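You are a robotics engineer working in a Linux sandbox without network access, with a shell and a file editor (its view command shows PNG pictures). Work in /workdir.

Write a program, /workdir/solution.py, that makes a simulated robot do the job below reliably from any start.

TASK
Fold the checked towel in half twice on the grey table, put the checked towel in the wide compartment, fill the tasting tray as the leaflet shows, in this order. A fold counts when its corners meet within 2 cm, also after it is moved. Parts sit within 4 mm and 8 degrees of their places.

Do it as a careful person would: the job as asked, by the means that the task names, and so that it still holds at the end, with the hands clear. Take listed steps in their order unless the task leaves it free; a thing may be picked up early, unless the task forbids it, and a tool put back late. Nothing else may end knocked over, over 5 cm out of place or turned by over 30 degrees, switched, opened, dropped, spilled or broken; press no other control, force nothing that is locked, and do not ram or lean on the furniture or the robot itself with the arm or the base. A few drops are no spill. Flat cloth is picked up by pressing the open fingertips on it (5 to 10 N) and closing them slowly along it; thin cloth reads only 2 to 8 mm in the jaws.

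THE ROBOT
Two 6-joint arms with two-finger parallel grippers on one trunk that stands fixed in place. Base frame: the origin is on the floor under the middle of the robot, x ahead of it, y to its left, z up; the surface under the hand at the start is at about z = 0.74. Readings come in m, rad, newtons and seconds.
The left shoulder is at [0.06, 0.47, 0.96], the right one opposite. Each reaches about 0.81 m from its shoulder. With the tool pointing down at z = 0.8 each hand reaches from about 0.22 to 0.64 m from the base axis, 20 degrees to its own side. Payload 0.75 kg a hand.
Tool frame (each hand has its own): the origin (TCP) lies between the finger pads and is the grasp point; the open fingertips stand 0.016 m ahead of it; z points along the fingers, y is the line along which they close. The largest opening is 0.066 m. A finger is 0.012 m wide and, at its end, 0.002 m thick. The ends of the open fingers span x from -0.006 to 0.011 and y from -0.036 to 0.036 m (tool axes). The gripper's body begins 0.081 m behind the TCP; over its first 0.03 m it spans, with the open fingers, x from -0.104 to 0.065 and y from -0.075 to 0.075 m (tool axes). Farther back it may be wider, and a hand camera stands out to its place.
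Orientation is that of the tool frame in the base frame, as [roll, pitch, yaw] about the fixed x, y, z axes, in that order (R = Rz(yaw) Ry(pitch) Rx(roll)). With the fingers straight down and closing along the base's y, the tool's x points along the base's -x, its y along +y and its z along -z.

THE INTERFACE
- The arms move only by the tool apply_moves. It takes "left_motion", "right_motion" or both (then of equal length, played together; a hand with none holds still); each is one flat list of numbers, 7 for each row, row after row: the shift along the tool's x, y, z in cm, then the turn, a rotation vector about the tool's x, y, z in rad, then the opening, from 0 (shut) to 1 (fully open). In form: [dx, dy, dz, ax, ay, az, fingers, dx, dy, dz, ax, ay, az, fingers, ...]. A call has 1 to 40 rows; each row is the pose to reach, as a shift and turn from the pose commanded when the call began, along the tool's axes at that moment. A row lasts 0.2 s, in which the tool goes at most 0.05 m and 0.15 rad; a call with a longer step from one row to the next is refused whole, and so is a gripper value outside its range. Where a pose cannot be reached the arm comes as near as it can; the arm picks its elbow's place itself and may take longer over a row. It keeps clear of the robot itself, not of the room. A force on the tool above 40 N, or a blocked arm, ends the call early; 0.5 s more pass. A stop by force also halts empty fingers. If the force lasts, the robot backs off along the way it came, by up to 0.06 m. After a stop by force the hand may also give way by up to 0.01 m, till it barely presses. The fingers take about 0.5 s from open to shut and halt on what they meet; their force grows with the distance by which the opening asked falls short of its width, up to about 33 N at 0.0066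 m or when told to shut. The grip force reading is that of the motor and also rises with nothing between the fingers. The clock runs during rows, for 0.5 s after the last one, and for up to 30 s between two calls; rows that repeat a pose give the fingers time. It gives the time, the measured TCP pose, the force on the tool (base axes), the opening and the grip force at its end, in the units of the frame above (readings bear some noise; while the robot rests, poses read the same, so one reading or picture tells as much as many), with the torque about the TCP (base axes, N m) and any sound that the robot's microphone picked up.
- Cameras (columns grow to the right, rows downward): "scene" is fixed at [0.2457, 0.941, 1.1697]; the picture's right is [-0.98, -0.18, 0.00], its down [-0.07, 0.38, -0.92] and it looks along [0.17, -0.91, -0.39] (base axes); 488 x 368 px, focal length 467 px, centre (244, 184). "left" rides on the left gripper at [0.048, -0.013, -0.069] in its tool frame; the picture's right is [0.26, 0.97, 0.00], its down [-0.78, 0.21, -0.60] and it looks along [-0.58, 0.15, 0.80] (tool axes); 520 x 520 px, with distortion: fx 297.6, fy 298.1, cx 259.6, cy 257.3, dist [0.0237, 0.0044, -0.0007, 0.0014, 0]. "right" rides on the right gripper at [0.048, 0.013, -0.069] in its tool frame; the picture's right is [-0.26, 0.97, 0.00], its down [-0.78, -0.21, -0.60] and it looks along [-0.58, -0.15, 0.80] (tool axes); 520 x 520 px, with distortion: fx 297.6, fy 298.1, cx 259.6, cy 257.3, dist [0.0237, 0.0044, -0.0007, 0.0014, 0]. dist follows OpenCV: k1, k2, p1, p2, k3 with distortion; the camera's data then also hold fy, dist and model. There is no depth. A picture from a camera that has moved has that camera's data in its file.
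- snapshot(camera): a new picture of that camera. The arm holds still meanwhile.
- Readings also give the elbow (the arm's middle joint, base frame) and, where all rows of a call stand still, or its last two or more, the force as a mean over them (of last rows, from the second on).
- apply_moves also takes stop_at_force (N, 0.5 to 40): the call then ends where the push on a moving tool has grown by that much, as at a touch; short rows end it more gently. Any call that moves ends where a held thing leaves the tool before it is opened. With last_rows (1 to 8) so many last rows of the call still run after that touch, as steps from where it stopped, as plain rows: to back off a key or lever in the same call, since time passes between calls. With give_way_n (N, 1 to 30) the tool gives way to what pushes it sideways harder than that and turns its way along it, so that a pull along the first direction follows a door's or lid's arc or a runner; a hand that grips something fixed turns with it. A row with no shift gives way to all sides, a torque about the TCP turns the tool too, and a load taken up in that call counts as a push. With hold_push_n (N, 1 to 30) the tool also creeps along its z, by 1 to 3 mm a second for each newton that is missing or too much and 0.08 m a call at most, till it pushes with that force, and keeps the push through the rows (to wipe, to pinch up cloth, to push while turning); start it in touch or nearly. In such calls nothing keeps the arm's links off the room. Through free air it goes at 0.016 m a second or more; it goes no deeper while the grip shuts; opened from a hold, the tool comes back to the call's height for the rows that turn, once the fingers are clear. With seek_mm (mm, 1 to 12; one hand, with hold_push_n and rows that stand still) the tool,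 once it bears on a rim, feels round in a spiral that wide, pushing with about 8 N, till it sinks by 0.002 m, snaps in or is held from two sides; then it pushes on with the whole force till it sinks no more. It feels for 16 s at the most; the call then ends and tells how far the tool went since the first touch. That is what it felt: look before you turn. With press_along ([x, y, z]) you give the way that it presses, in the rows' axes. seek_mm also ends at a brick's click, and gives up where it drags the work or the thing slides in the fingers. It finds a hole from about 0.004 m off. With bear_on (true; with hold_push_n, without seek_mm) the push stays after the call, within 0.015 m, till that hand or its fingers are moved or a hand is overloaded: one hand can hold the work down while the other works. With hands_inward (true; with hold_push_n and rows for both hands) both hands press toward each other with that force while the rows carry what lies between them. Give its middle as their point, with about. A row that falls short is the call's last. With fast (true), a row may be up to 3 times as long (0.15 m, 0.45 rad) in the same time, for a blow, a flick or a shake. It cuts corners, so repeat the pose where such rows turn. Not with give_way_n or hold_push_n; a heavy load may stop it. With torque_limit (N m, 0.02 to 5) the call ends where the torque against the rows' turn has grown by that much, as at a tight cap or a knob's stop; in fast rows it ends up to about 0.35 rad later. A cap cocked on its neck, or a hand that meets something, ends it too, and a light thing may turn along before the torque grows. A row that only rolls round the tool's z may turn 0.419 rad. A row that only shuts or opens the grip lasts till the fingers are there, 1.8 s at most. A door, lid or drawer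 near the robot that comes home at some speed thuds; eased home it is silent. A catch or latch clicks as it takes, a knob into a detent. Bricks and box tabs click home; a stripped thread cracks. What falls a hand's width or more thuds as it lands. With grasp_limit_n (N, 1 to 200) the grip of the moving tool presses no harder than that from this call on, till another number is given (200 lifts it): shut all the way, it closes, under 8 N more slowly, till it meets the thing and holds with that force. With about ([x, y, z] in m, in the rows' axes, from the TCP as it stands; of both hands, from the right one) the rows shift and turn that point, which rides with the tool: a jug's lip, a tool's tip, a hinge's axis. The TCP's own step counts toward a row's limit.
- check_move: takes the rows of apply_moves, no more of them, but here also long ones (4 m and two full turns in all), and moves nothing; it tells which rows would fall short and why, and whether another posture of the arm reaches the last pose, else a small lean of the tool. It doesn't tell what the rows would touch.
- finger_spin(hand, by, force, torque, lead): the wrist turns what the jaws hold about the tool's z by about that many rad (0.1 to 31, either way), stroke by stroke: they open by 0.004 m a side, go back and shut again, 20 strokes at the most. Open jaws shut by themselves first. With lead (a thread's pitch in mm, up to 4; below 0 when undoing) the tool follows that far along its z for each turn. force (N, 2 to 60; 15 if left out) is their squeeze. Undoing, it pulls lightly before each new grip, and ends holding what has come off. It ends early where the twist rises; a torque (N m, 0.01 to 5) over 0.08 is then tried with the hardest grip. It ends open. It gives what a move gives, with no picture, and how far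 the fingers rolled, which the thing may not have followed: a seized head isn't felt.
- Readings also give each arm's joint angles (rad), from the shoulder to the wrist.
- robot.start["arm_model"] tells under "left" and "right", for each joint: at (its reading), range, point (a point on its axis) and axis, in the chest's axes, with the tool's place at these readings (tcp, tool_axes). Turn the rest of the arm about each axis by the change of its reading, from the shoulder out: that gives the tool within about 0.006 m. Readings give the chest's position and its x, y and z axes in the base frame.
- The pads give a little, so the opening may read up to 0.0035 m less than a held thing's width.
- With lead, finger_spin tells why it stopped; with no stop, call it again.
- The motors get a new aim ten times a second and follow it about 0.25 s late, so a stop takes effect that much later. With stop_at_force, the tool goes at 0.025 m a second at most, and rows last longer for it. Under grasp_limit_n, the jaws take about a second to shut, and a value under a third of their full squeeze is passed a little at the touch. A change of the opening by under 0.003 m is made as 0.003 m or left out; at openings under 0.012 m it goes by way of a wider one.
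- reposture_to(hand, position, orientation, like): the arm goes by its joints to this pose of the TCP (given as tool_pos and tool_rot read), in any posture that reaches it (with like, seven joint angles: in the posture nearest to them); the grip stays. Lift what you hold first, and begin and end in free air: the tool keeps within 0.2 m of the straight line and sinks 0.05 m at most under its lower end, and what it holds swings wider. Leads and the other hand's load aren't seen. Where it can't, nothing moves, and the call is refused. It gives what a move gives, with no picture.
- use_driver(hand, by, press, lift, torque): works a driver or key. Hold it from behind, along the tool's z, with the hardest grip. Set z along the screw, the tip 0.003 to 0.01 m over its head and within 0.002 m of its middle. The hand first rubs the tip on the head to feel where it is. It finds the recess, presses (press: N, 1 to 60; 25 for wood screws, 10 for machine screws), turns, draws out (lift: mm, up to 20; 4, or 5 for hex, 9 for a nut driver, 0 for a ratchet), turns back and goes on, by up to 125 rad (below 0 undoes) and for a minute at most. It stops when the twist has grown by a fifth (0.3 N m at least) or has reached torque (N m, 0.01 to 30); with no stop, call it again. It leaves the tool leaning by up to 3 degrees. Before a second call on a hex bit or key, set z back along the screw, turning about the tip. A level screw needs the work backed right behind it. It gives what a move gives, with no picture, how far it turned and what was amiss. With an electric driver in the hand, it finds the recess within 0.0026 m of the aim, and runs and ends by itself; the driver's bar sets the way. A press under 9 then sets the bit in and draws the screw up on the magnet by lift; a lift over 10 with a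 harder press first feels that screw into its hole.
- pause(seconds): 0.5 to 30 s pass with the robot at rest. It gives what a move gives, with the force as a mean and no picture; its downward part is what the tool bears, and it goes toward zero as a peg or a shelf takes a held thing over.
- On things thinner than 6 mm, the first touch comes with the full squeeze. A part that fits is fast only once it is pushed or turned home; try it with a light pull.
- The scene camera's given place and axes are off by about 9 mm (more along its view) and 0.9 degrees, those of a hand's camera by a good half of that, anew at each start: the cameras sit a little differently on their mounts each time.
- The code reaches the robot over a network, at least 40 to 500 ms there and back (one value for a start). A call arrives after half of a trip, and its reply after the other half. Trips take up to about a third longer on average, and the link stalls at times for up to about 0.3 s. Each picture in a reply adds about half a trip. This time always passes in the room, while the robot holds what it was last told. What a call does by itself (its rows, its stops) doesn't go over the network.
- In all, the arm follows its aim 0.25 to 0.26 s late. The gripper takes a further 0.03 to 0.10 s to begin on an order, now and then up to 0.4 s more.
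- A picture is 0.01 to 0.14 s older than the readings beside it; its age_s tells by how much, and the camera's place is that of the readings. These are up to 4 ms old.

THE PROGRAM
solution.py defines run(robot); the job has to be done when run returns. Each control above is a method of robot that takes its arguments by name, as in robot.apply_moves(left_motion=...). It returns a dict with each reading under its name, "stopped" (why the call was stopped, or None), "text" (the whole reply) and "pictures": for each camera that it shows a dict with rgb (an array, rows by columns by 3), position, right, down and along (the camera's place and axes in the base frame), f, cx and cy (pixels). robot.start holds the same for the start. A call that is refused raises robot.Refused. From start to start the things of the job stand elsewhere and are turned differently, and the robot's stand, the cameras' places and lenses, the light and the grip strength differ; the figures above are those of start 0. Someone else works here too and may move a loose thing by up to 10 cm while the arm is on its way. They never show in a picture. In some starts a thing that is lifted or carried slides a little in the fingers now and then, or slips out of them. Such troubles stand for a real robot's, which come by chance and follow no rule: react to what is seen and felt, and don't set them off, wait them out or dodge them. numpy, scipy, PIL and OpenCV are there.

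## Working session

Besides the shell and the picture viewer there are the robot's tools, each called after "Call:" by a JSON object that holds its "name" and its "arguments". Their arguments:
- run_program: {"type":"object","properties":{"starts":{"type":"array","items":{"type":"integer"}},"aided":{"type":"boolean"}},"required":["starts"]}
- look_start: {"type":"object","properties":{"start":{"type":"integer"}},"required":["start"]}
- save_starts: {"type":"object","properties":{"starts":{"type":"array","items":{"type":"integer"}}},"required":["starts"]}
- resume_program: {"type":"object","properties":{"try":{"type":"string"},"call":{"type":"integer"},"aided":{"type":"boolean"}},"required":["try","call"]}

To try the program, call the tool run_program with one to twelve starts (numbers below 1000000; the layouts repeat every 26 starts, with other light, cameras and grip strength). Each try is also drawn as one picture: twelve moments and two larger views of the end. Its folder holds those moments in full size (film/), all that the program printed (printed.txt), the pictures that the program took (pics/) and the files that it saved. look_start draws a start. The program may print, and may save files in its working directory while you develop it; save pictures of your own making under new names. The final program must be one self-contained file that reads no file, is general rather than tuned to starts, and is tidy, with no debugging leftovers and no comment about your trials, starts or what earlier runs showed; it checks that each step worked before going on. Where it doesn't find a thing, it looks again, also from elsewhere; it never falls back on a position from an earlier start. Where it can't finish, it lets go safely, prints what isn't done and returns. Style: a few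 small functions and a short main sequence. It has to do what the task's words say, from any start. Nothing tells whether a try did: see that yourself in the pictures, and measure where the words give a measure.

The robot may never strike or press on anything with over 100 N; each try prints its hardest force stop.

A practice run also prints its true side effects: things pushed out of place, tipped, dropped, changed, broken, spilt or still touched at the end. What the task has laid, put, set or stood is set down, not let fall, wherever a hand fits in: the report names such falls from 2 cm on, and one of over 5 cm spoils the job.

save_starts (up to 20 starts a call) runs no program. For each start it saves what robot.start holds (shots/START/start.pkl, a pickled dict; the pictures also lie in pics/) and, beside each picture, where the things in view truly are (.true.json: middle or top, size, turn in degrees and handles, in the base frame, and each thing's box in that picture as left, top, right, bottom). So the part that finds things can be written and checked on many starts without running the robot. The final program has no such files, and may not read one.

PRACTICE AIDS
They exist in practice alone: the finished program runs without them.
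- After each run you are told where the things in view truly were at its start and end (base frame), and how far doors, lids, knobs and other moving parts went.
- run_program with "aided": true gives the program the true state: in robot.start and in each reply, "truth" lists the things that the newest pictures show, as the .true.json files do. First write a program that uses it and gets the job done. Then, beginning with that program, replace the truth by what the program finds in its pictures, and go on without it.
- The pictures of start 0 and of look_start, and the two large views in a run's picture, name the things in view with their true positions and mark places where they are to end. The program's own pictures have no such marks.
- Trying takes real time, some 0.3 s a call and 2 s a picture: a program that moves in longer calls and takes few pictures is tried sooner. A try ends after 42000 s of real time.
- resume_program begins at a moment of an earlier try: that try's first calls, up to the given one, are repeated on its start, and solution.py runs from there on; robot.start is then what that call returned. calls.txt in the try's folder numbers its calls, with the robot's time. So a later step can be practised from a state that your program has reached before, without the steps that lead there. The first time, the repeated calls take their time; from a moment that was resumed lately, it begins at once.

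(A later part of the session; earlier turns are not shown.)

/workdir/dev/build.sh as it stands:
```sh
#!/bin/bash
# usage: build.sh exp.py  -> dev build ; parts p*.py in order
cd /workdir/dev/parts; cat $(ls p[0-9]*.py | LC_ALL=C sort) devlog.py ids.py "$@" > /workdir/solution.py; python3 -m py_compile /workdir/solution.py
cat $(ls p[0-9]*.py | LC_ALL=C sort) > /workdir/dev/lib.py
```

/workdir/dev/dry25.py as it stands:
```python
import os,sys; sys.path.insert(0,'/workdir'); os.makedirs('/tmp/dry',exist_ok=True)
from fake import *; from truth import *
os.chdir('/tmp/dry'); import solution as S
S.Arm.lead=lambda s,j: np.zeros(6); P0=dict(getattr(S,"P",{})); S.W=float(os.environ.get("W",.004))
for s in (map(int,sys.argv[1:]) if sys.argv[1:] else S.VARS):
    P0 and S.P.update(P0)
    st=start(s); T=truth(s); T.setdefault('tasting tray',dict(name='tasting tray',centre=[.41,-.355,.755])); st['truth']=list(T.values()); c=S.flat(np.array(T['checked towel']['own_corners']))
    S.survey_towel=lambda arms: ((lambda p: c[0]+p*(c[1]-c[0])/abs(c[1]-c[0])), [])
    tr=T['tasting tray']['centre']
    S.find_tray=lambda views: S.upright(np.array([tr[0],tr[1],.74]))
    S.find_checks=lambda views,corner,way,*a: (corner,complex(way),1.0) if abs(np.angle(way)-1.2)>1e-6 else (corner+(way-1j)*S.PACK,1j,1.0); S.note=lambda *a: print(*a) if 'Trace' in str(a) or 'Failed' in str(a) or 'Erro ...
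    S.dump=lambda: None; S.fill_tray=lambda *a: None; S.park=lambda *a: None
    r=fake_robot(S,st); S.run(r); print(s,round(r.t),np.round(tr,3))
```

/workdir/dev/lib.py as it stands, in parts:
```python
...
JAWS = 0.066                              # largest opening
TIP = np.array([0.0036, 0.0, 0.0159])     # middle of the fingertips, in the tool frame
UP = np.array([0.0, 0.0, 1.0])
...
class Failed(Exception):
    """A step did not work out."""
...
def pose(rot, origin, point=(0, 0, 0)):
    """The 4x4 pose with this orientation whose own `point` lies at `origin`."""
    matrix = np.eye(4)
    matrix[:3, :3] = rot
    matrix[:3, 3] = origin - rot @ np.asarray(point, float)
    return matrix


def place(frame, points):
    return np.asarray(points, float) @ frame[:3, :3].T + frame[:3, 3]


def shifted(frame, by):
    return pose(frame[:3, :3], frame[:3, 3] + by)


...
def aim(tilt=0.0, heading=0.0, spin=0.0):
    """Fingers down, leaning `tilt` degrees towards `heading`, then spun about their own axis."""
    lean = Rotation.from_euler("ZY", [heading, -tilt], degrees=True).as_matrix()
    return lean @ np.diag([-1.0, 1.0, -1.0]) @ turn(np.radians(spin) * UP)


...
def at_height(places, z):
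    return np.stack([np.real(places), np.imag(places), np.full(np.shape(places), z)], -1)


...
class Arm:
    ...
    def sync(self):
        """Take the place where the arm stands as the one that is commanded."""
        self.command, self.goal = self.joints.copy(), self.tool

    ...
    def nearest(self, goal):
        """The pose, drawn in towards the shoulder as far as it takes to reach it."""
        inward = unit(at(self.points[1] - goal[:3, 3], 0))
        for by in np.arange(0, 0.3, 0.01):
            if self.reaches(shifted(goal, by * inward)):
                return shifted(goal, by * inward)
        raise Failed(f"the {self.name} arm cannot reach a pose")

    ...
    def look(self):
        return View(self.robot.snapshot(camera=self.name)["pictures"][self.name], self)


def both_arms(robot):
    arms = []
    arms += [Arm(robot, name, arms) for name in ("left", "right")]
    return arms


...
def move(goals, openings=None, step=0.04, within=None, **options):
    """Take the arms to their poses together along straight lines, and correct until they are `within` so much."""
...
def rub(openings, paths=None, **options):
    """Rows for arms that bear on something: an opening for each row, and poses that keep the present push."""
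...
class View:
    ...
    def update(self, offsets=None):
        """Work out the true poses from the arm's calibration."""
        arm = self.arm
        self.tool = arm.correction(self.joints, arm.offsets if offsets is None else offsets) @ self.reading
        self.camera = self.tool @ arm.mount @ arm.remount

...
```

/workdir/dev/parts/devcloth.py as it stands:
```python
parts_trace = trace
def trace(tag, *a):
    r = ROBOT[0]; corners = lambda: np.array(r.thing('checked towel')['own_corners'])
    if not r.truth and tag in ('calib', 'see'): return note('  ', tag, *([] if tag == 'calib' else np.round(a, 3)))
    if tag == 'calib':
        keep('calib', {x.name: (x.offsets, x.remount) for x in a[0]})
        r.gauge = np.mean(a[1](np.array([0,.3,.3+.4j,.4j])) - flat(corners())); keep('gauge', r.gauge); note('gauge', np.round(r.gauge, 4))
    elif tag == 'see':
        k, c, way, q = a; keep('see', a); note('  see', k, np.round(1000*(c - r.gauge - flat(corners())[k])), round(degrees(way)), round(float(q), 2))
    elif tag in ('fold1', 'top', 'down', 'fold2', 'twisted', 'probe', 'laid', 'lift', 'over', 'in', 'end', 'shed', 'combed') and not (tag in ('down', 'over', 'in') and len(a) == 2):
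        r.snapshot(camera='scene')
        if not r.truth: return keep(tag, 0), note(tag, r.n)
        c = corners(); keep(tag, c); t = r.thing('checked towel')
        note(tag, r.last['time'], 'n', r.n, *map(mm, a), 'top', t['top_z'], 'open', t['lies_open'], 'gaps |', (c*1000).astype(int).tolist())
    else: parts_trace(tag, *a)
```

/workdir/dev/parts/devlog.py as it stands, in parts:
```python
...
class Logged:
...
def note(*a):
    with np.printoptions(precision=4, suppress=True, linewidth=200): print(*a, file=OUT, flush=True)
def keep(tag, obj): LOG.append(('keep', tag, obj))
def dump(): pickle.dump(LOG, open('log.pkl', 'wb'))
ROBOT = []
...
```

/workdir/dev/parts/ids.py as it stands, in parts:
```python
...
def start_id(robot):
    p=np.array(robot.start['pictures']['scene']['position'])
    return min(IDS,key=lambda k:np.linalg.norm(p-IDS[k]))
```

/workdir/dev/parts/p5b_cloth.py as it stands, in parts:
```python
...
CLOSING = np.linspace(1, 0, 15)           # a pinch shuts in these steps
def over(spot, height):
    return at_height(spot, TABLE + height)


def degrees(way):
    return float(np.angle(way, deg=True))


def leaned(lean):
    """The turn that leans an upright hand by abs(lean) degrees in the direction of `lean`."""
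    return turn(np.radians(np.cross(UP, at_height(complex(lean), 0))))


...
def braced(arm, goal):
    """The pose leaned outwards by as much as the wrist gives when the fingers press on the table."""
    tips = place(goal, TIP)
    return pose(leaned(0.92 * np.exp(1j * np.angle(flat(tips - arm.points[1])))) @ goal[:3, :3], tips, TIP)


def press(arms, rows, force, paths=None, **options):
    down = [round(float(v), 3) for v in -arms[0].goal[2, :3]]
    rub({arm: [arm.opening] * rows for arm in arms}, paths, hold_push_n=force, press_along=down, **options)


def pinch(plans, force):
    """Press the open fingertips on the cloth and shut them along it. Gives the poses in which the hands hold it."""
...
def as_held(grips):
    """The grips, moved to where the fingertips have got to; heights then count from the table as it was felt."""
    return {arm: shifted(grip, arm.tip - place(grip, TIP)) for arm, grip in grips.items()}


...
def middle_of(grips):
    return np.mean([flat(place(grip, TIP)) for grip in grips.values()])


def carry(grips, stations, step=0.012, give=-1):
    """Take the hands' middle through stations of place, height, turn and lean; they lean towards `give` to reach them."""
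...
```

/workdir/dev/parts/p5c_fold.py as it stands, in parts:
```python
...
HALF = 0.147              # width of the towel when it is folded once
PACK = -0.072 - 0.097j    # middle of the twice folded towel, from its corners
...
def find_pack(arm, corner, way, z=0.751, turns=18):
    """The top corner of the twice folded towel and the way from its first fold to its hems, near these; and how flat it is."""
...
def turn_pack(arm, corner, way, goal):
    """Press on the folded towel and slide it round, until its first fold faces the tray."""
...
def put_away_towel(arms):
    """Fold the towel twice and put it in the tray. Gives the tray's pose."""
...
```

```bash
cd /workdir; cp solution.py dev/final_033.py; ls runs | tail -13; ls runs/033_start52
```

```text
032_start9
033_start52
033_start53
033_start54
033_start55
033_start56
033_start57
033_start58
033_start59
033_start60
033_start61
033_start62
033_start63
calls.txt
film
film.png
pics
printed.txt
solution.py
```

```bash
cd /workdir
for s in 54 56; do cat runs/033_start$s/printed.txt; ls runs/033_start$s/pics | tr '\n' ' '; echo; done; sed -n 1,80p runs/033_start54/calls.txt | cut -c1-150
```

```text
000_left.json 000_left.png 000_right.json 000_right.png 000_scene.json 000_scene.png 002_left.json 002_left.png 003_right.json 003_right.png 006_left.json 006_left.png 007_right.json 007_right.png 009_left.json 009_left.png 010_right.json 010_right.png 013_left.json 013_left.png 014_right.json 014_right.png 016_left.json 016_left.png 017_right.json 017_right.png 020_left.json 020_left.png 021_right.json 021_right.png 039_left.json 039_left.png 040_right.json 040_right.png 051_left.json 051_left.png 061_right.json 061_right.png 063_right.json 063_right.png 074_right.json 074_right.png 076_right.json 076_right.png 093_right.json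 093_right.png 095_right.json 095_right.png 098_left.json 098_left.png 100_left.json 100_left.png 102_left.json 102_left.png 105_left.json 105_left.png 108_left.json 108_left.png 110_left.json 110_left.png 123_right.json 123_right.png 125_right.json 125_right.png 133_right.json 133_right.png 135_right.json 135_right.png 146_right.json 146_right.png 148_left.json 148_left.png 150_left.json 150_left.png 156_left.json 156_left.png 158_right.json 158_right.png 161_right.json 161_right.png 169_right.json 169_right.png 171_right.json 171_right.png 179_right.json 179_right.png 181_right.json 181_right.png 184_left.json 184_left.png 186_left.json 186_left.png 197_left.json 197_left.png 199_left.json 199_left.png 202_left.json 202_left.png 204_left.json 204_left.png 207_left.json 207_left.png 209_left.json 209_left.png 220_right.json 220_right.png 223_right.json 223_right.png 228_right.json 228_right.png 241_right.json 241_right.png 243_left.json 243_left.png 245_left.json 245_left.png 256_right.json 256_right.png 258_right.json 258_right.png 264_right.json 264_right.png 266_right.json 266_right.png 274_right.json 274_right.png 276_left.json 276_left.png 278_left.json 278_left.png 289_right.json 289_right.png 291_right.json 291_right.png 297_right.json 297_right.png 299_right.json 299_right.png 307_right.json 307_right.png 309_left.json 309_left.png 312_left.json 312_left.png 322_right.json 322_right.png 324_right.json 324_right.png 330_right.json 330_right.png 332_right.json 332_right.png 341_right.json 341_right.png 
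000_left.json 000_left.png 000_right.json 000_right.png 000_scene.json 000_scene.png 002_left.json 002_left.png 003_right.json 003_right.png 005_left.json 005_left.png 006_right.json 006_right.png 009_left.json 009_left.png 010_right.json 010_right.png 012_left.json 012_left.png 013_right.json 013_right.png 016_left.json 016_left.png 017_right.json 017_right.png 019_left.json 019_left.png 020_right.json 020_right.png 039_left.json 039_left.png 040_right.json 040_right.png 050_left.json 050_left.png 059_right.json 059_right.png 061_right.json 061_right.png 071_right.json 071_right.png 074_right.json 074_right.png 089_right.json 089_right.png 091_right.json 091_right.png 094_left.json 094_left.png 096_left.json 096_left.png 098_left.json 098_left.png 101_left.json 101_left.png 104_left.json 104_left.png 111_left.json 111_left.png 114_left.json 114_left.png 116_left.json 116_left.png 118_left.json 118_left.png 122_left.json 122_left.png 124_left.json 124_left.png 136_right.json 136_right.png 138_right.json 138_right.png 144_right.json 144_right.png 146_right.json 146_right.png 157_right.json 157_right.png 159_left.json 159_left.png 161_left.json 161_left.png 167_left.json 167_left.png 169_right.json 169_right.png 172_right.json 172_right.png 181_right.json 181_right.png 183_right.json 183_right.png 191_right.json 191_right.png 193_right.json 193_right.png 195_left.json 195_left.png 197_left.json 197_left.png 210_right.json 210_right.png 212_right.json 212_right.png 217_right.json 217_right.png 231_right.json 231_right.png 233_left.json 233_left.png 235_left.json 235_left.png 246_right.json 246_right.png 249_right.json 249_right.png 255_right.json 255_right.png 257_right.json 257_right.png 267_right.json 267_right.png 269_left.json 269_left.png 271_left.json 271_left.png 282_right.json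 282_right.png 284_right.json 284_right.png 289_right.json 289_right.png 291_right.json 291_right.png 300_right.json 300_right.png 302_left.json 302_left.png 304_left.json 304_left.png 315_right.json 315_right.png 317_right.json 317_right.png 323_right.json 323_right.png 325_right.json 325_right.png 336_right.json 336_right.png 
1 1.5 s apply_moves
2 1.8 s snapshot
3 2.1 s snapshot
4 5.0 s apply_moves
5 5.4 s snapshot
6 5.8 s snapshot
7 9.0 s apply_moves
8 9.3 s snapshot
9 9.7 s snapshot
10 13.0 s apply_moves
11 13.2 s snapshot
12 13.6 s snapshot
13 15.9 s apply_moves
14 16.1 s snapshot
15 16.5 s snapshot
16 19.4 s apply_moves
17 19.7 s snapshot
18 20.1 s snapshot
19 31.1 s apply_moves
20 32.5 s apply_moves
21 33.7 s apply_moves
22 34.8 s apply_moves
23 37.3 s apply_moves
24 40.2 s apply_moves
25 44.4 s apply_moves
26 46.4 s apply_moves
27 54.9 s apply_moves
28 57.4 s apply_moves
29 59.2 s apply_moves
30 62.0 s apply_moves
31 62.2 s snapshot
32 62.6 s snapshot
33 65.9 s apply_moves
34 67.1 s apply_moves
35 69.1 s apply_moves
36 71.0 s apply_moves
37 73.3 s apply_moves
38 80.6 s apply_moves
39 85.4 s apply_moves
40 85.6 s snapshot
41 87.2 s apply_moves
42 91.2 s apply_moves
43 93.0 s apply_moves
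44 95.8 s apply_moves
45 97.2 s apply_moves
46 98.9 s apply_moves
47 99.2 s snapshot
48 100.7 s apply_moves
49 100.9 s snapshot
50 102.6 s apply_moves
51 104.4 s apply_moves
52 106.7 s apply_moves
53 108.2 s apply_moves
54 112.2 s apply_moves
55 113.8 s apply_moves
56 117.5 s apply_moves
57 117.8 s snapshot
58 119.3 s apply_moves
59 119.5 s snapshot
60 121.8 s apply_moves
61 123.0 s apply_moves
62 124.2 s apply_moves
63 125.3 s apply_moves
64 127.3 s apply_moves
65 129.2 s apply_moves
66 133.2 s apply_moves
67 134.7 s apply_moves
68 139.7 s apply_moves
69 142.5 s apply_moves
70 143.9 s apply_moves
71 145.6 s apply_moves
72 147.2 s apply_moves
73 147.4 s snapshot
74 148.9 s apply_moves
75 149.1 s snapshot
76 155.2 s apply_moves
77 155.5 s snapshot
78 158.0 s apply_moves
79 158.2 s snapshot
80 160.7 s apply_moves
```

View /workdir/runs/033_start56/film.png

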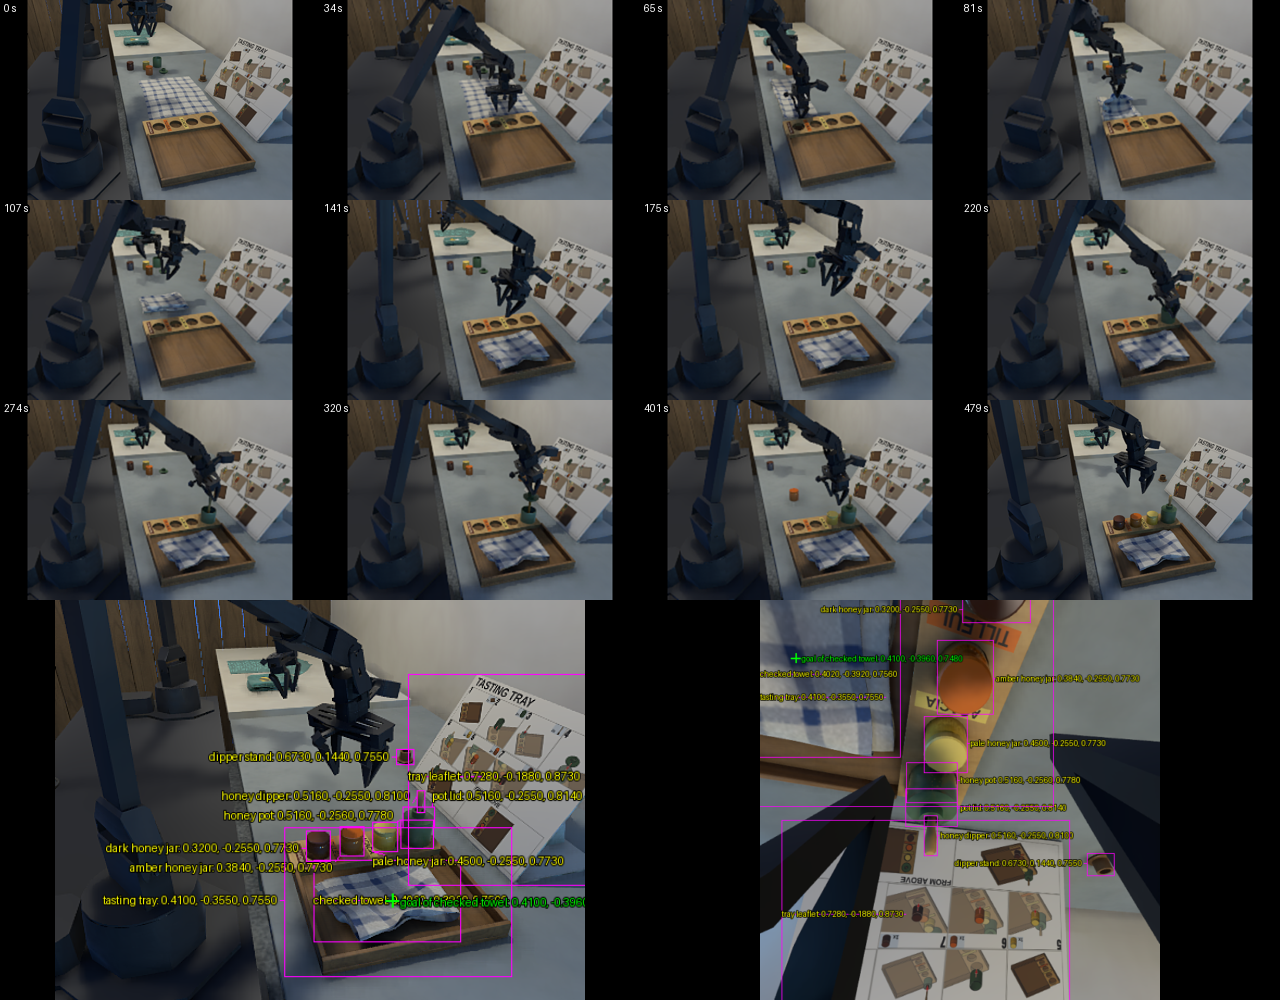

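```bash
cd /workdir/dev; cat mont.py | head -20; P=../runs/033_start56/pics; Q=../runs/033_start54/pics; python3 mont.py m.png 4 0.75 $P/050_left.png $P/059_right.png $P/071_right.png $P/089_right.png $Q/051_left.png $Q/061_right.png $Q/074_right.png $Q/093_right.png
```

```text
import sys, cv2, numpy as np
def mont(files, out, cols, scale=1.0, labels=None):
    ims=[cv2.imread(f) if isinstance(f,str) else f for f in files]
    ims=[cv2.resize(i,None,fx=scale,fy=scale,interpolation=cv2.INTER_AREA if scale<1 else cv2.INTER_CUBIC) for i in ims]
    h=max(i.shape[0] for i in ims); w=max(i.shape[1] for i in ims)
    rows=(len(ims)+cols-1)//cols
    M=np.zeros((rows*h,cols*w,3),np.uint8)
    for k,i in enumerate(ims):
        r,c=divmod(k,cols)
        M[r*h:r*h+i.shape[0],c*w:c*w+i.shape[1]]=i
        if labels: 
            cv2.putText(M,str(labels[k]),(c*w+4,r*h+16),0,0.5,(0,0,0),3)
            cv2.putText(M,str(labels[k]),(c*w+4,r*h+16),0,0.5,(0,255,255),1)
    cv2.imwrite(out,M)
if __name__=='__main__':
    out=sys.argv[1]; cols=int(sys.argv[2]); sc=float(sys.argv[3]); fs=sys.argv[4:]
    mont(fs,out,cols,sc,[f.split('/')[-3][-8:]+'/'+f.split('/')[-1][:-4] if f.count('/')>=2 else f for f in fs])
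```

View /workdir/dev/m.png

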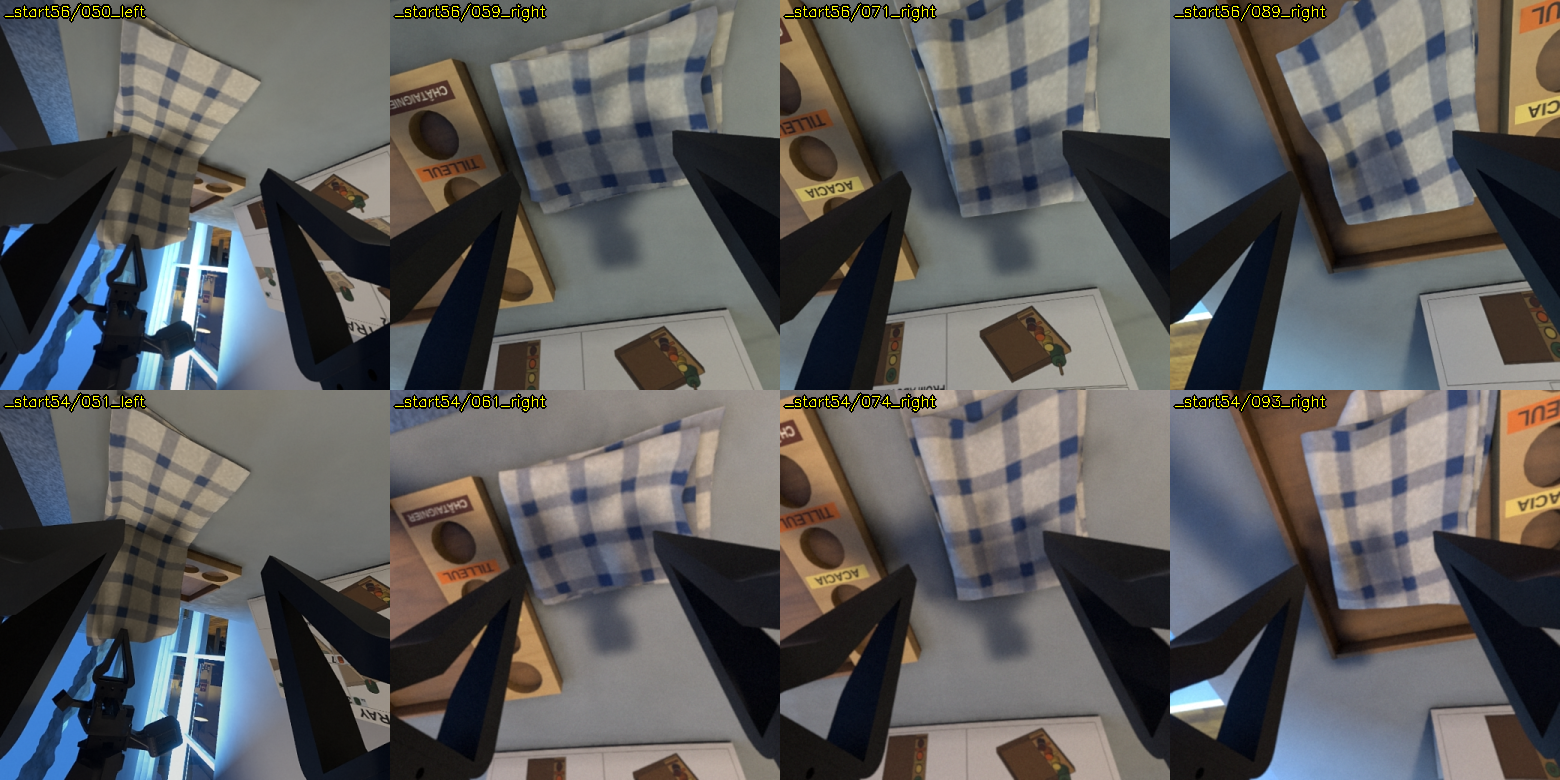

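```bash
cd /workdir/dev; cat st.py; python3 st.py 026 029 030 031 032 2>&1 | cut -c1-170
```

```text
"""spine table"""
import sys,glob,pickle,re,numpy as np, lib
from lib import *
class R:
    def __init__(s,st): s.start=st
T=[]
for run in sys.argv[1:]:
  for d in sorted(glob.glob(f'../runs/{run}_start*'),key=lambda d:int(d.split('start')[1])):
    log=pickle.load(open(d+'/log.pkl','rb')); arms=both_arms(R(log[0][1])); right=arms[1]; K={}; seq=[]; W={}; zo=None; P={}
    for e in log[1:]:
        if e[0]=='keep':
            K[e[1]]=e[2]; W[e[1]]=right.width; P[e[1]]=right.tip
            if e[1]=='calib': right.offsets,right.remount=e[2]['right']
            if e[1]=='twisted': seq=[]
            if e[1]=='see' and 'lift' not in K: way=e[2][2]
            continue
        if 'right_tool_pos' in e[2]: right.read(e[2])
        if 'fold1' in K and 'top' not in K and e[0]=='apply_moves' and e[1].get('hold_push_n'): zo=right.tip[2]-TABLE-.0014
        if 'twisted' in K and e[0]=='apply_moves': seq.append((e,right.tool.copy(),right.width,right.force.copy()))
    if 'in' not in K: continue
    k=[k for k,q in enumerate(seq) if q[0][1].get('hold_push_n')][0]; g=K['gauge']
    F=lambda q:place(q[1],[TIP+[0,q[2]/2,0],TIP-[0,q[2]/2,0]]); z=lambda q:1e3*(F(q)[:,2].min()-TABLE)
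    c=flat(K['twisted'])+g; inner=flat(max(F(seq[k]),key=lambda p:p[1])); o=lambda p,i:1e3*(p-c[i])/way
    e=flat(K.get('end',K['in'])); sh=lambda i:1e3*((e[i]-e[2])-(c[i]-c[2])); tip=flat(place(seq[k+1][1],TIP)); gp=max(abs(e[a]-e[b]) for a in range(4) for b in range(4))
    T.append(((sh(3)-sh(0)).imag,'%s %2s ov3 %3.0f ov0 %3.0f y2 %3.0f y0 %3.0f | z %4.1f rise %4.1f Fz %4.1f %4.1f dy %3.0f | w %4.1f %4.1f | hem3 %3.0f hem2 %3.0f hem0 %3.0f| c0 %3.0f,%3.0f c1 %3.0f,%3.0f c3 %3.0f,%3.0f [%.0f] %s'%(run,d.split('start')[1],o(inner,3).real+148,o(inner,0).real+145,-o(inner,2).imag,-o(inner,0).imag,z(seq[k])-1e3*zo,z(seq[k+1])-z(seq[k]),seq[k][3][2],seq[k+1][3][2],1e3*(tip-inner).imag,1e3*seq[k+1][2],1e3*W['lift'],*[1e3*((e[i]+g).imag-P['in'][1]) for i in(3,2,0)],sh(0).real,sh(0).imag,sh(1).real,sh(1).imag,sh(3).real,sh(3).imag,1e3*gp,(seq[k+1][0][2]['stopped'] or '')[:4])))
for _,s in sorted(T): print(s)
031  9 ov3  31 ov0  43 y2  93 y0  67 | z  0.7 rise  1.0 Fz 13.5 14.1 dy  -6 | w  6.1  3.1 | hem3 113 hem2 111 hem0 110| c0  -9, 21 c1  -6, -5 c3   8,  8 [22] 
032  5 ov3  63 ov0  81 y2 107 y0  -6 | z -0.2 rise  0.2 Fz 18.5  2.7 dy -36 | w 41.8  3.2 | hem3 122 hem2 121 hem0 105| c0 -20, 17 c1  -5,-15 c3   3,  7 [98] stop
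032 16 ov3  65 ov0  49 y2 118 y0 106 | z -0.1 rise  2.1 Fz 14.9 12.8 dy   2 | w  3.9  3.9 | hem3 101 hem2 104 hem0 121| c0   7, 12 c1   0, -1 c3   4,  4 [26] 
026 12 ov3  -1 ov0  31 y2  69 y0  12 | z  0.3 rise  2.9 Fz  9.0 10.5 dy  10 | w  2.8  2.5 | hem3 148 hem2 143 hem0 114| c0   7, 10 c1  -1,  2 c3   0,  6 [68] 
031  5 ov3  29 ov0  21 y2  95 y0  57 | z  0.2 rise  1.2 Fz 12.8 10.7 dy  -5 | w  4.0  3.2 | hem3 122 hem2 117 hem0 128| c0 -28, 15 c1   0,  3 c3  11, 13 [15] 
031 20 ov3  54 ov0  46 y2 115 y0 107 | z -0.1 rise  1.2 Fz 12.3 10.5 dy  -4 | w  7.7  4.2 | hem3  97 hem2 100 hem0 101| c0   1,  4 c1  -3, -4 c3   3,  4 [10] 
032 17 ov3  43 ov0  43 y2 108 y0 102 | z -0.5 rise  1.5 Fz 17.1 10.8 dy  -4 | w  6.1  3.4 | hem3 119 hem2 119 hem0 115| c0   3,  1 c1  -2, -5 c3   2,  2 [10] 
032  9 ov3  52 ov0  47 y2 117 y0 108 | z  0.0 rise  0.5 Fz 17.6  1.4 dy -31 | w 30.6  3.7 | hem3 115 hem2 120 hem0 115| c0   1, -1 c1  -2, -2 c3   1,  1 [11] stop
029  7 ov3  42 ov0  43 y2 115 y0 107 | z  0.1 rise  0.9 Fz 11.0 14.9 dy  -5 | w  6.9  3.6 | hem3 119 hem2 119 hem0 113| c0  -2, -0 c1  -2, -3 c3   1,  2 [8] 
030 10 ov3  52 ov0  43 y2 109 y0 103 | z  0.5 rise  0.4 Fz 11.1 13.5 dy  -7 | w  9.5  4.0 | hem3 -72 hem2 -66 hem0 -69| c0  -2, -4 c1  -1, -3 c3   1, -1 [12] 
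032 13 ov3  56 ov0  47 y2 115 y0 105 | z  0.7 rise  0.6 Fz 17.7 21.3 dy  -9 | w  9.1  3.5 | hem3 114 hem2 115 hem0 116| c0  -2, -3 c1   0, -2 c3   1,  1 [9] 
029 16 ov3  53 ov0  46 y2 109 y0 103 | z -0.1 rise  0.9 Fz 10.9  8.7 dy  -2 | w  8.7  3.9 | hem3 116 hem2 120 hem0 116| c0  -2, -3 c1  -1, -3 c3   2,  1 [11] 
030 15 ov3  49 ov0  45 y2 108 y0 104 | z  0.1 rise  1.8 Fz 11.3  9.9 dy  -4 | w  4.3  3.6 | hem3 -64 hem2 -67 hem0 -66| c0  -4, -2 c1  -3, -4 c3   0,  2 [11] 
031  0 ov3  54 ov0  49 y2 115 y0 107 | z -0.1 rise  1.2 Fz 12.1 13.2 dy  -1 | w  6.2  3.5 | hem3 115 hem2 117 hem0 113| c0  -3, -1 c1   0, -1 c3   2,  3 [10] 
026  8 ov3  32 ov0  28 y2 109 y0 105 | z  0.1 rise  1.5 Fz  8.8 10.7 dy  -1 | w  4.1  3.0 | hem3 134 hem2 128 hem0 131| c0  -3,  4 c1  -4, -8 c3   3,  8 [11] 
029  6 ov3  40 ov0  37 y2 106 y0 102 | z -0.3 rise  2.3 Fz 13.2 11.4 dy  -3 | w  3.5  3.5 | hem3 113 hem2 109 hem0 109| c0   0,  3 c1  -4, -4 c3   3,  7 [9] 
030 11 ov3  45 ov0  42 y2 110 y0 105 | z  0.1 rise  1.6 Fz 14.8 14.5 dy  -3 | w  4.5  3.8 | hem3 -65 hem2 -70 hem0 -69| c0  -1,  7 c1  -1, -1 c3   8, 11 [15] 
029  2 ov3  43 ov0  45 y2 110 y0 106 | z  0.4 rise  1.3 Fz  9.8  7.6 dy  -2 | w  3.4  3.4 | hem3 125 hem2 122 hem0 116| c0  -1, -1 c1   1, -1 c3   1,  3 [10] 
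032 23 ov3  54 ov0  42 y2 112 y0 103 | z  0.1 rise  0.5 Fz 15.0 18.1 dy  -9 | w  9.2  3.9 | hem3 116 hem2 120 hem0 120| c0  -3, -5 c1  -3, -6 c3   1, -0 [10] 
030 22 ov3  45 ov0  43 y2 109 y0 105 | z  0.0 rise  1.7 Fz 10.1 11.4 dy  -2 | w  4.5  3.9 | hem3 -61 hem2 -64 hem0 -67| c0  -3,  3 c1  -2, -3 c3   7,  8 [18] 
029  1 ov3  44 ov0  45 y2  98 y0 101 | z  0.2 rise  1.2 Fz 11.2 12.7 dy  -1 | w  5.6  3.4 | hem3 121 hem2 118 hem0 112| c0  -1, -1 c1  -2, -3 c3   4,  4 [17] 
026 11 ov3  29 ov0  35 y2 111 y0 110 | z  0.5 rise  2.3 Fz  6.9  8.6 dy   4 | w  6.4  3.2 | hem3 144 hem2 139 hem0 131| c0  -1, -0 c1  -3,  1 c3  -3,  5 [17] 
030 19 ov3  49 ov0  45 y2 100 y0 100 | z  0.0 rise  1.1 Fz 12.6 12.2 dy  -4 | w  6.7  3.6 | hem3 -62 hem2 -62 hem0 -65| c0   4, -2 c1  -1,  1 c3   1,  4 [9] 
031  6 ov3  53 ov0  43 y2 103 y0 103 | z  0.1 rise  0.5 Fz 13.8 11.8 dy  -4 | w  8.8  3.8 | hem3 115 hem2 121 hem0 116| c0   1, -5 c1  -1, -5 c3   3,  1 [10] 
026 15 ov3  32 ov0  29 y2 105 y0 105 | z  0.4 rise  1.0 Fz  7.7  8.5 dy   5 | w  9.2  8.3 | hem3 140 hem2 135 hem0 134| c0   0,  2 c1   1, -4 c3   2,  8 [9] 
031 14 ov3  65 ov0  47 y2 113 y0 105 | z  0.0 rise  1.6 Fz 13.6 10.7 dy  -5 | w  5.8  3.6 | hem3 102 hem2 104 hem0 110| c0   1, -2 c1   1, -4 c3   6,  5 [14] 
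030 18 ov3  53 ov0  44 y2 109 y0 104 | z  0.5 rise  0.6 Fz 14.6 21.9 dy  -9 | w 10.8 10.1 | hem3 -63 hem2 -60 hem0 -64| c0  -1, -4 c1  -1, -6 c3   3,  3 [10] 
032 25 ov3  54 ov0  47 y2 110 y0 104 | z -0.2 rise  0.8 Fz 19.2  0.5 dy -31 | w 34.8  3.8 | hem3 119 hem2 121 hem0 116| c0   0, -6 c1  -1, -2 c3   1,  1 [11] stop
026 21 ov3  23 ov0  16 y2  94 y0  65 | z -0.1 rise  0.7 Fz  8.1  9.3 dy  -0 | w  9.5  9.3 | hem3 140 hem2 133 hem0 135| c0  -8,  7 c1   0, -1 c3  -1, 14 [22] 
029 24 ov3  46 ov0  45 y2 106 y0 103 | z  0.1 rise  1.1 Fz 11.3 10.5 dy  -5 | w  6.7  4.1 | hem3 120 hem2 119 hem0 111| c0  -1, -5 c1   0, -4 c3   3,  2 [12] 
029 21 ov3  58 ov0  43 y2 111 y0 102 | z  0.5 rise  0.5 Fz 11.5 11.8 dy  -6 | w 10.0  4.2 | hem3 112 hem2 115 hem0 116| c0  -5, -8 c1  -1, -4 c3   1, -0 [12] 
026 16 ov3  36 ov0  32 y2 108 y0 106 | z -0.3 rise  0.8 Fz 11.9 12.6 dy   4 | w  8.7  3.0 | hem3 135 hem2 128 hem0 129| c0   1,  1 c1  -2, -7 c3   4,  9 [11] 
026  7 ov3  23 ov0  23 y2  97 y0  86 | z -0.0 rise  0.5 Fz  7.8 19.4 dy  -5 | w  9.9  9.3 | hem3 146 hem2 140 hem0 135| c0 -12, -1 c1   0, -1 c3   0,  7 [14] 
031 18 ov3  31 ov0  34 y2  91 y0  51 | z  0.2 rise  1.9 Fz 13.4 11.4 dy  -2 | w  4.0  2.9 | hem3 128 hem2 123 hem0 115| c0 -18,  2 c1  -3, -3 c3   6, 10 [33] 
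031 19 ov3  33 ov0  33 y2 108 y0  58 | z -0.4 rise  1.2 Fz 11.9  9.6 dy  -3 | w  7.0  6.7 | hem3 137 hem2 134 hem0 124| c0  -5, -4 c1  -3,-11 c3   0,  4 [46] 
032  3 ov3  55 ov0  49 y2 107 y0 103 | z  0.5 rise  0.9 Fz 15.5 14.9 dy  -3 | w  8.6  6.5 | hem3 125 hem2 126 hem0 120| c0  -2, -8 c1  -4, -8 c3   3,  1 [9] 
032  8 ov3  50 ov0  47 y2 105 y0 104 | z  0.1 rise  1.3 Fz 17.1 14.5 dy  -3 | w  7.3  3.8 | hem3 123 hem2 114 hem0 114| c0  -3,  0 c1  -4, -3 c3   3,  9 [15] 
029 17 ov3  46 ov0  43 y2  99 y0 109 | z -0.1 rise  1.7 Fz 12.7 10.1 dy  -3 | w  5.9  3.8 | hem3 117 hem2 114 hem0 108| c0   2, -0 c1  -2, -2 c3   4,  9 [20] 
029 12 ov3  41 ov0  42 y2 111 y0 107 | z -0.2 rise  1.4 Fz 11.8 10.9 dy  -2 | w  7.1  6.4 | hem3 137 hem2 133 hem0 125| c0  -2, -4 c1  -4, -8 c3   3,  5 [16] 
029 25 ov3  43 ov0  39 y2 104 y0 102 | z  0.4 rise  2.5 Fz 10.8 10.3 dy  -3 | w  4.1  3.5 | hem3 117 hem2 107 hem0 109| c0   1,  4 c1  -5, -3 c3   6, 14 [16] 
030  4 ov3  50 ov0  46 y2 106 y0 105 | z  0.1 rise  1.3 Fz 10.9  9.4 dy  -1 | w  5.5  3.5 | hem3 -62 hem2 -64 hem0 -71| c0  -4, -6 c1  -2, -4 c3   1,  4 [16] 
030 20 ov3  40 ov0  45 y2  96 y0 105 | z  0.2 rise  1.3 Fz 15.1 12.3 dy  -4 | w  7.0  3.2 | hem3 -70 hem2 -75 hem0 -88| c0   0, -6 c1   0, -3 c3   1,  5 [27] 
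032 21 ov3  27 ov0  53 y2  88 y0  97 | z  0.3 rise  1.5 Fz 18.3 16.1 dy  -3 | w  3.7  3.2 | hem3 138 hem2 134 hem0  98| c0  -7, -3 c1  -3, -9 c3   2,  8 [46] 
026 18 ov3  40 ov0  31 y2 107 y0 106 | z  0.5 rise  0.7 Fz  7.3  9.1 dy   2 | w 10.4 10.4 | hem3 138 hem2 131 hem0 132| c0  -2,  0 c1  -2, -3 c3   1, 12 [12] 
030 13 ov3  50 ov0  42 y2 109 y0 106 | z  0.8 rise  2.4 Fz 10.3 13.5 dy  -4 | w  3.8  3.8 | hem3 -68 hem2 -71 hem0 -75| c0  -5, -3 c1  -4, -4 c3   6,  9 [16] 
026 25 ov3  26 ov0  22 y2 101 y0  94 | z  0.3 rise  3.9 Fz  8.8 10.7 dy   6 | w  3.2  2.9 | hem3 152 hem2 142 hem0 141| c0  -2, -1 c1  -3, -3 c3 -10, 12 [14] 
030  3 ov3  27 ov0  47 y2 108 y0  29 | z -0.2 rise  2.3 Fz 14.7 13.0 dy  -4 | w  7.4  3.8 | hem3 -52 hem2 -51 hem0 -83| c0  -8, -7 c1  -1, -2 c3   4,  6 [80] 
031 12 ov3  52 ov0  48 y2 115 y0 106 | z -0.3 rise  1.4 Fz 10.7  9.5 dy  -4 | w  6.9  3.5 | hem3 115 hem2 112 hem0 102| c0  -7,-11 c1  -5, -8 c3   1,  3 [15] 
031 10 ov3  42 ov0  45 y2 115 y0 104 | z  0.6 rise  2.2 Fz 12.0 11.2 dy  -4 | w  3.2  3.0 | hem3 125 hem2 124 hem0 105| c0 -15, -7 c1  -1, -2 c3   1,  7 [33] 
030 14 ov3  56 ov0  37 y2 111 y0  98 | z  0.3 rise  0.7 Fz 16.6 14.8 dy  -7 | w  6.8  4.0 | hem3 -60 hem2 -58 hem0 -60| c0  -8,-12 c1  -3, -7 c3   5,  3 [14] 
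029  8 ov3  45 ov0  41 y2 100 y0 105 | z  0.1 rise  1.2 Fz 12.7 11.7 dy  -4 | w  8.9  3.2 | hem3 125 hem2 118 hem0 112| c0  -2, -6 c1  -1, -5 c3   2,  9 [21] 
026 14 ov3  43 ov0  34 y2 110 y0 107 | z -0.2 rise  2.6 Fz 10.4 10.6 dy  -0 | w  7.2  2.9 | hem3 132 hem2 126 hem0 118| c0  -5, -9 c1  -5,-14 c3   3, 11 [18] 
031 16 ov3  55 ov0  46 y2 120 y0 107 | z -0.5 rise  2.1 Fz 12.4 10.9 dy  -1 | w  3.6  3.3 | hem3 111 hem2  94 hem0  94| c0  -4, -2 c1  -1, -1 c3  16, 20 [27] 
026  0 ov3  38 ov0  33 y2 110 y0 104 | z  0.3 rise  3.4 Fz  7.0  8.4 dy  10 | w  6.2  3.2 | hem3 132 hem2 127 hem0 111| c0  -9,-12 c1  -4, -9 c3   1, 11 [24] 
026 22 ov3  34 ov0  27 y2 106 y0 100 | z  0.6 rise  0.2 Fz  8.2  0.5 dy -22 | w 26.0  3.2 | hem3 143 hem2 137 hem0 124| c0  -5,-11 c1  -3, -6 c3   1, 12 [20] stop
032 14 ov3  53 ov0  44 y2 114 y0 106 | z -0.1 rise  1.3 Fz 17.8 12.7 dy  -5 | w  8.3  3.2 | hem3 129 hem2 126 hem0 109| c0  -6,-17 c1  -3,-10 c3  11,  9 [25] 
032 20 ov3  47 ov0  43 y2 112 y0 104 | z  0.1 rise  2.6 Fz 17.0 12.8 dy  -0 | w  7.7  3.8 | hem3 135 hem2 131 hem0 104| c0 -20,-28 c1 -10,-17 c3   1,  4 [37] 
029 23 ov3  44 ov0  42 y2  95 y0 104 | z  0.4 rise  1.2 Fz 11.6 12.9 dy  -3 | w  7.1  3.0 | hem3 128 hem2 103 hem0  93| c0  -2, -5 c1  -2, -6 c3  18, 29 [50] 
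```

```bash
cd /workdir/dev; grep -l grasp_limit parts/*.py; cat parts/ids.py | cut -c1-200 | head; cat > parts/exp34.py <<'E'
V = dict(share=0, relax=0, limit=0)
def spine_plan(edge, out, overlap=0.047, high=0.00355):
    path = []
    for width in CLOSING * JAWS:
        roll = np.arcsin(min(high / max(width, 1e-6), np.sin(np.radians(15))))
        outer = edge + out * (width * np.cos(roll) - overlap + V['share'] * (JAWS - width))
        rot = leaned(out * np.degrees(roll)) @ aim(0, degrees(out * 1j))
        path.append(pose(rot, over(outer, 0.0005), TIP + [0, np.sign(rot[:, 1] @ at_height(out, 0)) * width / 2, 0]))
    return path, CLOSING
def relaxed_pinch(arm, plan, force):
    path, openings = [braced(arm, g) for g in plan[0]], plan[1]; k = V['relax']
    move({arm: shifted(path[0], 0.022 * UP)}, {arm: 1}, within=0.002)
    move({arm: path[0]}, step=0.005, free=False)
    press([arm], 6, force)
    rub({arm: openings[1:k + 1]}, {arm: path[1:k + 1]})
    trace("half", arm.tip - place(path[k], TIP), [arm.width], arm.force)
    arm.sync()
    rub({arm: np.r_[openings[k], np.linspace(openings[k], 0, 5)[1:], 0, 0, 0]})
    trace("pinch", arm.tip - place(path[k], TIP), [arm.width], arm.force)
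    return {arm: plan[0][k]}
def take_pack(arms, middle, spare):
    arm = arms[1]
    corner, way = find_pack(arm, middle - np.exp(1.2j) * PACK, np.exp(1.2j), turns=44)
    trace("twisted")
    if spare and abs(degrees(way) - 90) > 15:
        turn_pack(arm, corner, way, middle)
        raise Failed("the towel has slipped while it was turned")
    plan = spine_plan(corner + way * (-HALF + 1j * PACK.imag), -way)
    move({arm: arm.nearest(shifted(plan[0][0], 0.05 * UP))}, {arm: 1})
    grips = as_held(relaxed_pinch(arm, plan, 10) if V['relax'] else pinch({arm: plan}, 10))
    if V['limit']:
        rub({arm: [0]}, grasp_limit_n=V['limit'])
        trace("limited", [arm.width, arm.squeeze])
    carry(grips, [(middle_of(grips) + 0.012 * way, 0.035, 0, 0)], 0.015)
    arm.look()
    trace("lift", [arm.width, arm.squeeze / 1000])
    return grips, 90 - degrees(way)
KINDS = [dict(share=1), dict(share=.5), dict(relax=7)]
VARS = {s: dict(KINDS[k % 3], limit=6 * (k // 3 % 2)) for k, s in enumerate((0, 2, 4, 7, 3, 5, 6, 8, 12, 16, 20, 23))}
def run(robot):
    sid = start_id(robot); robot = Logged(robot); ROBOT[:] = [robot]
    V.update(dict(share=0, relax=0, limit=0), **VARS.get(sid, {})); note(sid, V); keep('V', dict(V))
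    try:
        put_away_towel(both_arms(robot))
    except Exception as e:
        import traceback; note(traceback.format_exc()[-300:])
    finally:
        dump()
E
./build.sh devcloth.py exp34.py; python3 dry25.py
```

```text
IDS = {0: [0.246, 0.941, 1.17], 1: [0.327, -0.906, 1.271], 2: [-0.005, 1.133, 1.133], 3: [0.135, -0.912, 1.114], 4: [0.132, -0.934, 1.073], 5: [0.235, -0.98, 1.276], 6: [-0.022, -1.181, 1.261], 7: [0.
def start_id(robot):
    p=np.array(robot.start['pictures']['scene']['position'])
    return min(IDS,key=lambda k:np.linalg.norm(p-IDS[k]))
0 101 [ 0.41  -0.355  0.755]
2 102 [ 0.41  -0.355  0.755]
4 102 [ 0.41  -0.355  0.755]
7 103 [ 0.41  -0.355  0.755]
3 102 [ 0.46  -0.355  0.755]
5 102 [ 0.46  -0.405  0.755]
6 101 [ 0.51  -0.355  0.755]
8 102 [ 0.41  -0.355  0.755]
12 102 [ 0.41  -0.355  0.755]
16 102 [ 0.41  -0.355  0.755]
20 102 [ 0.41  -0.355  0.755]
23 103 [ 0.41  -0.355  0.755]
```

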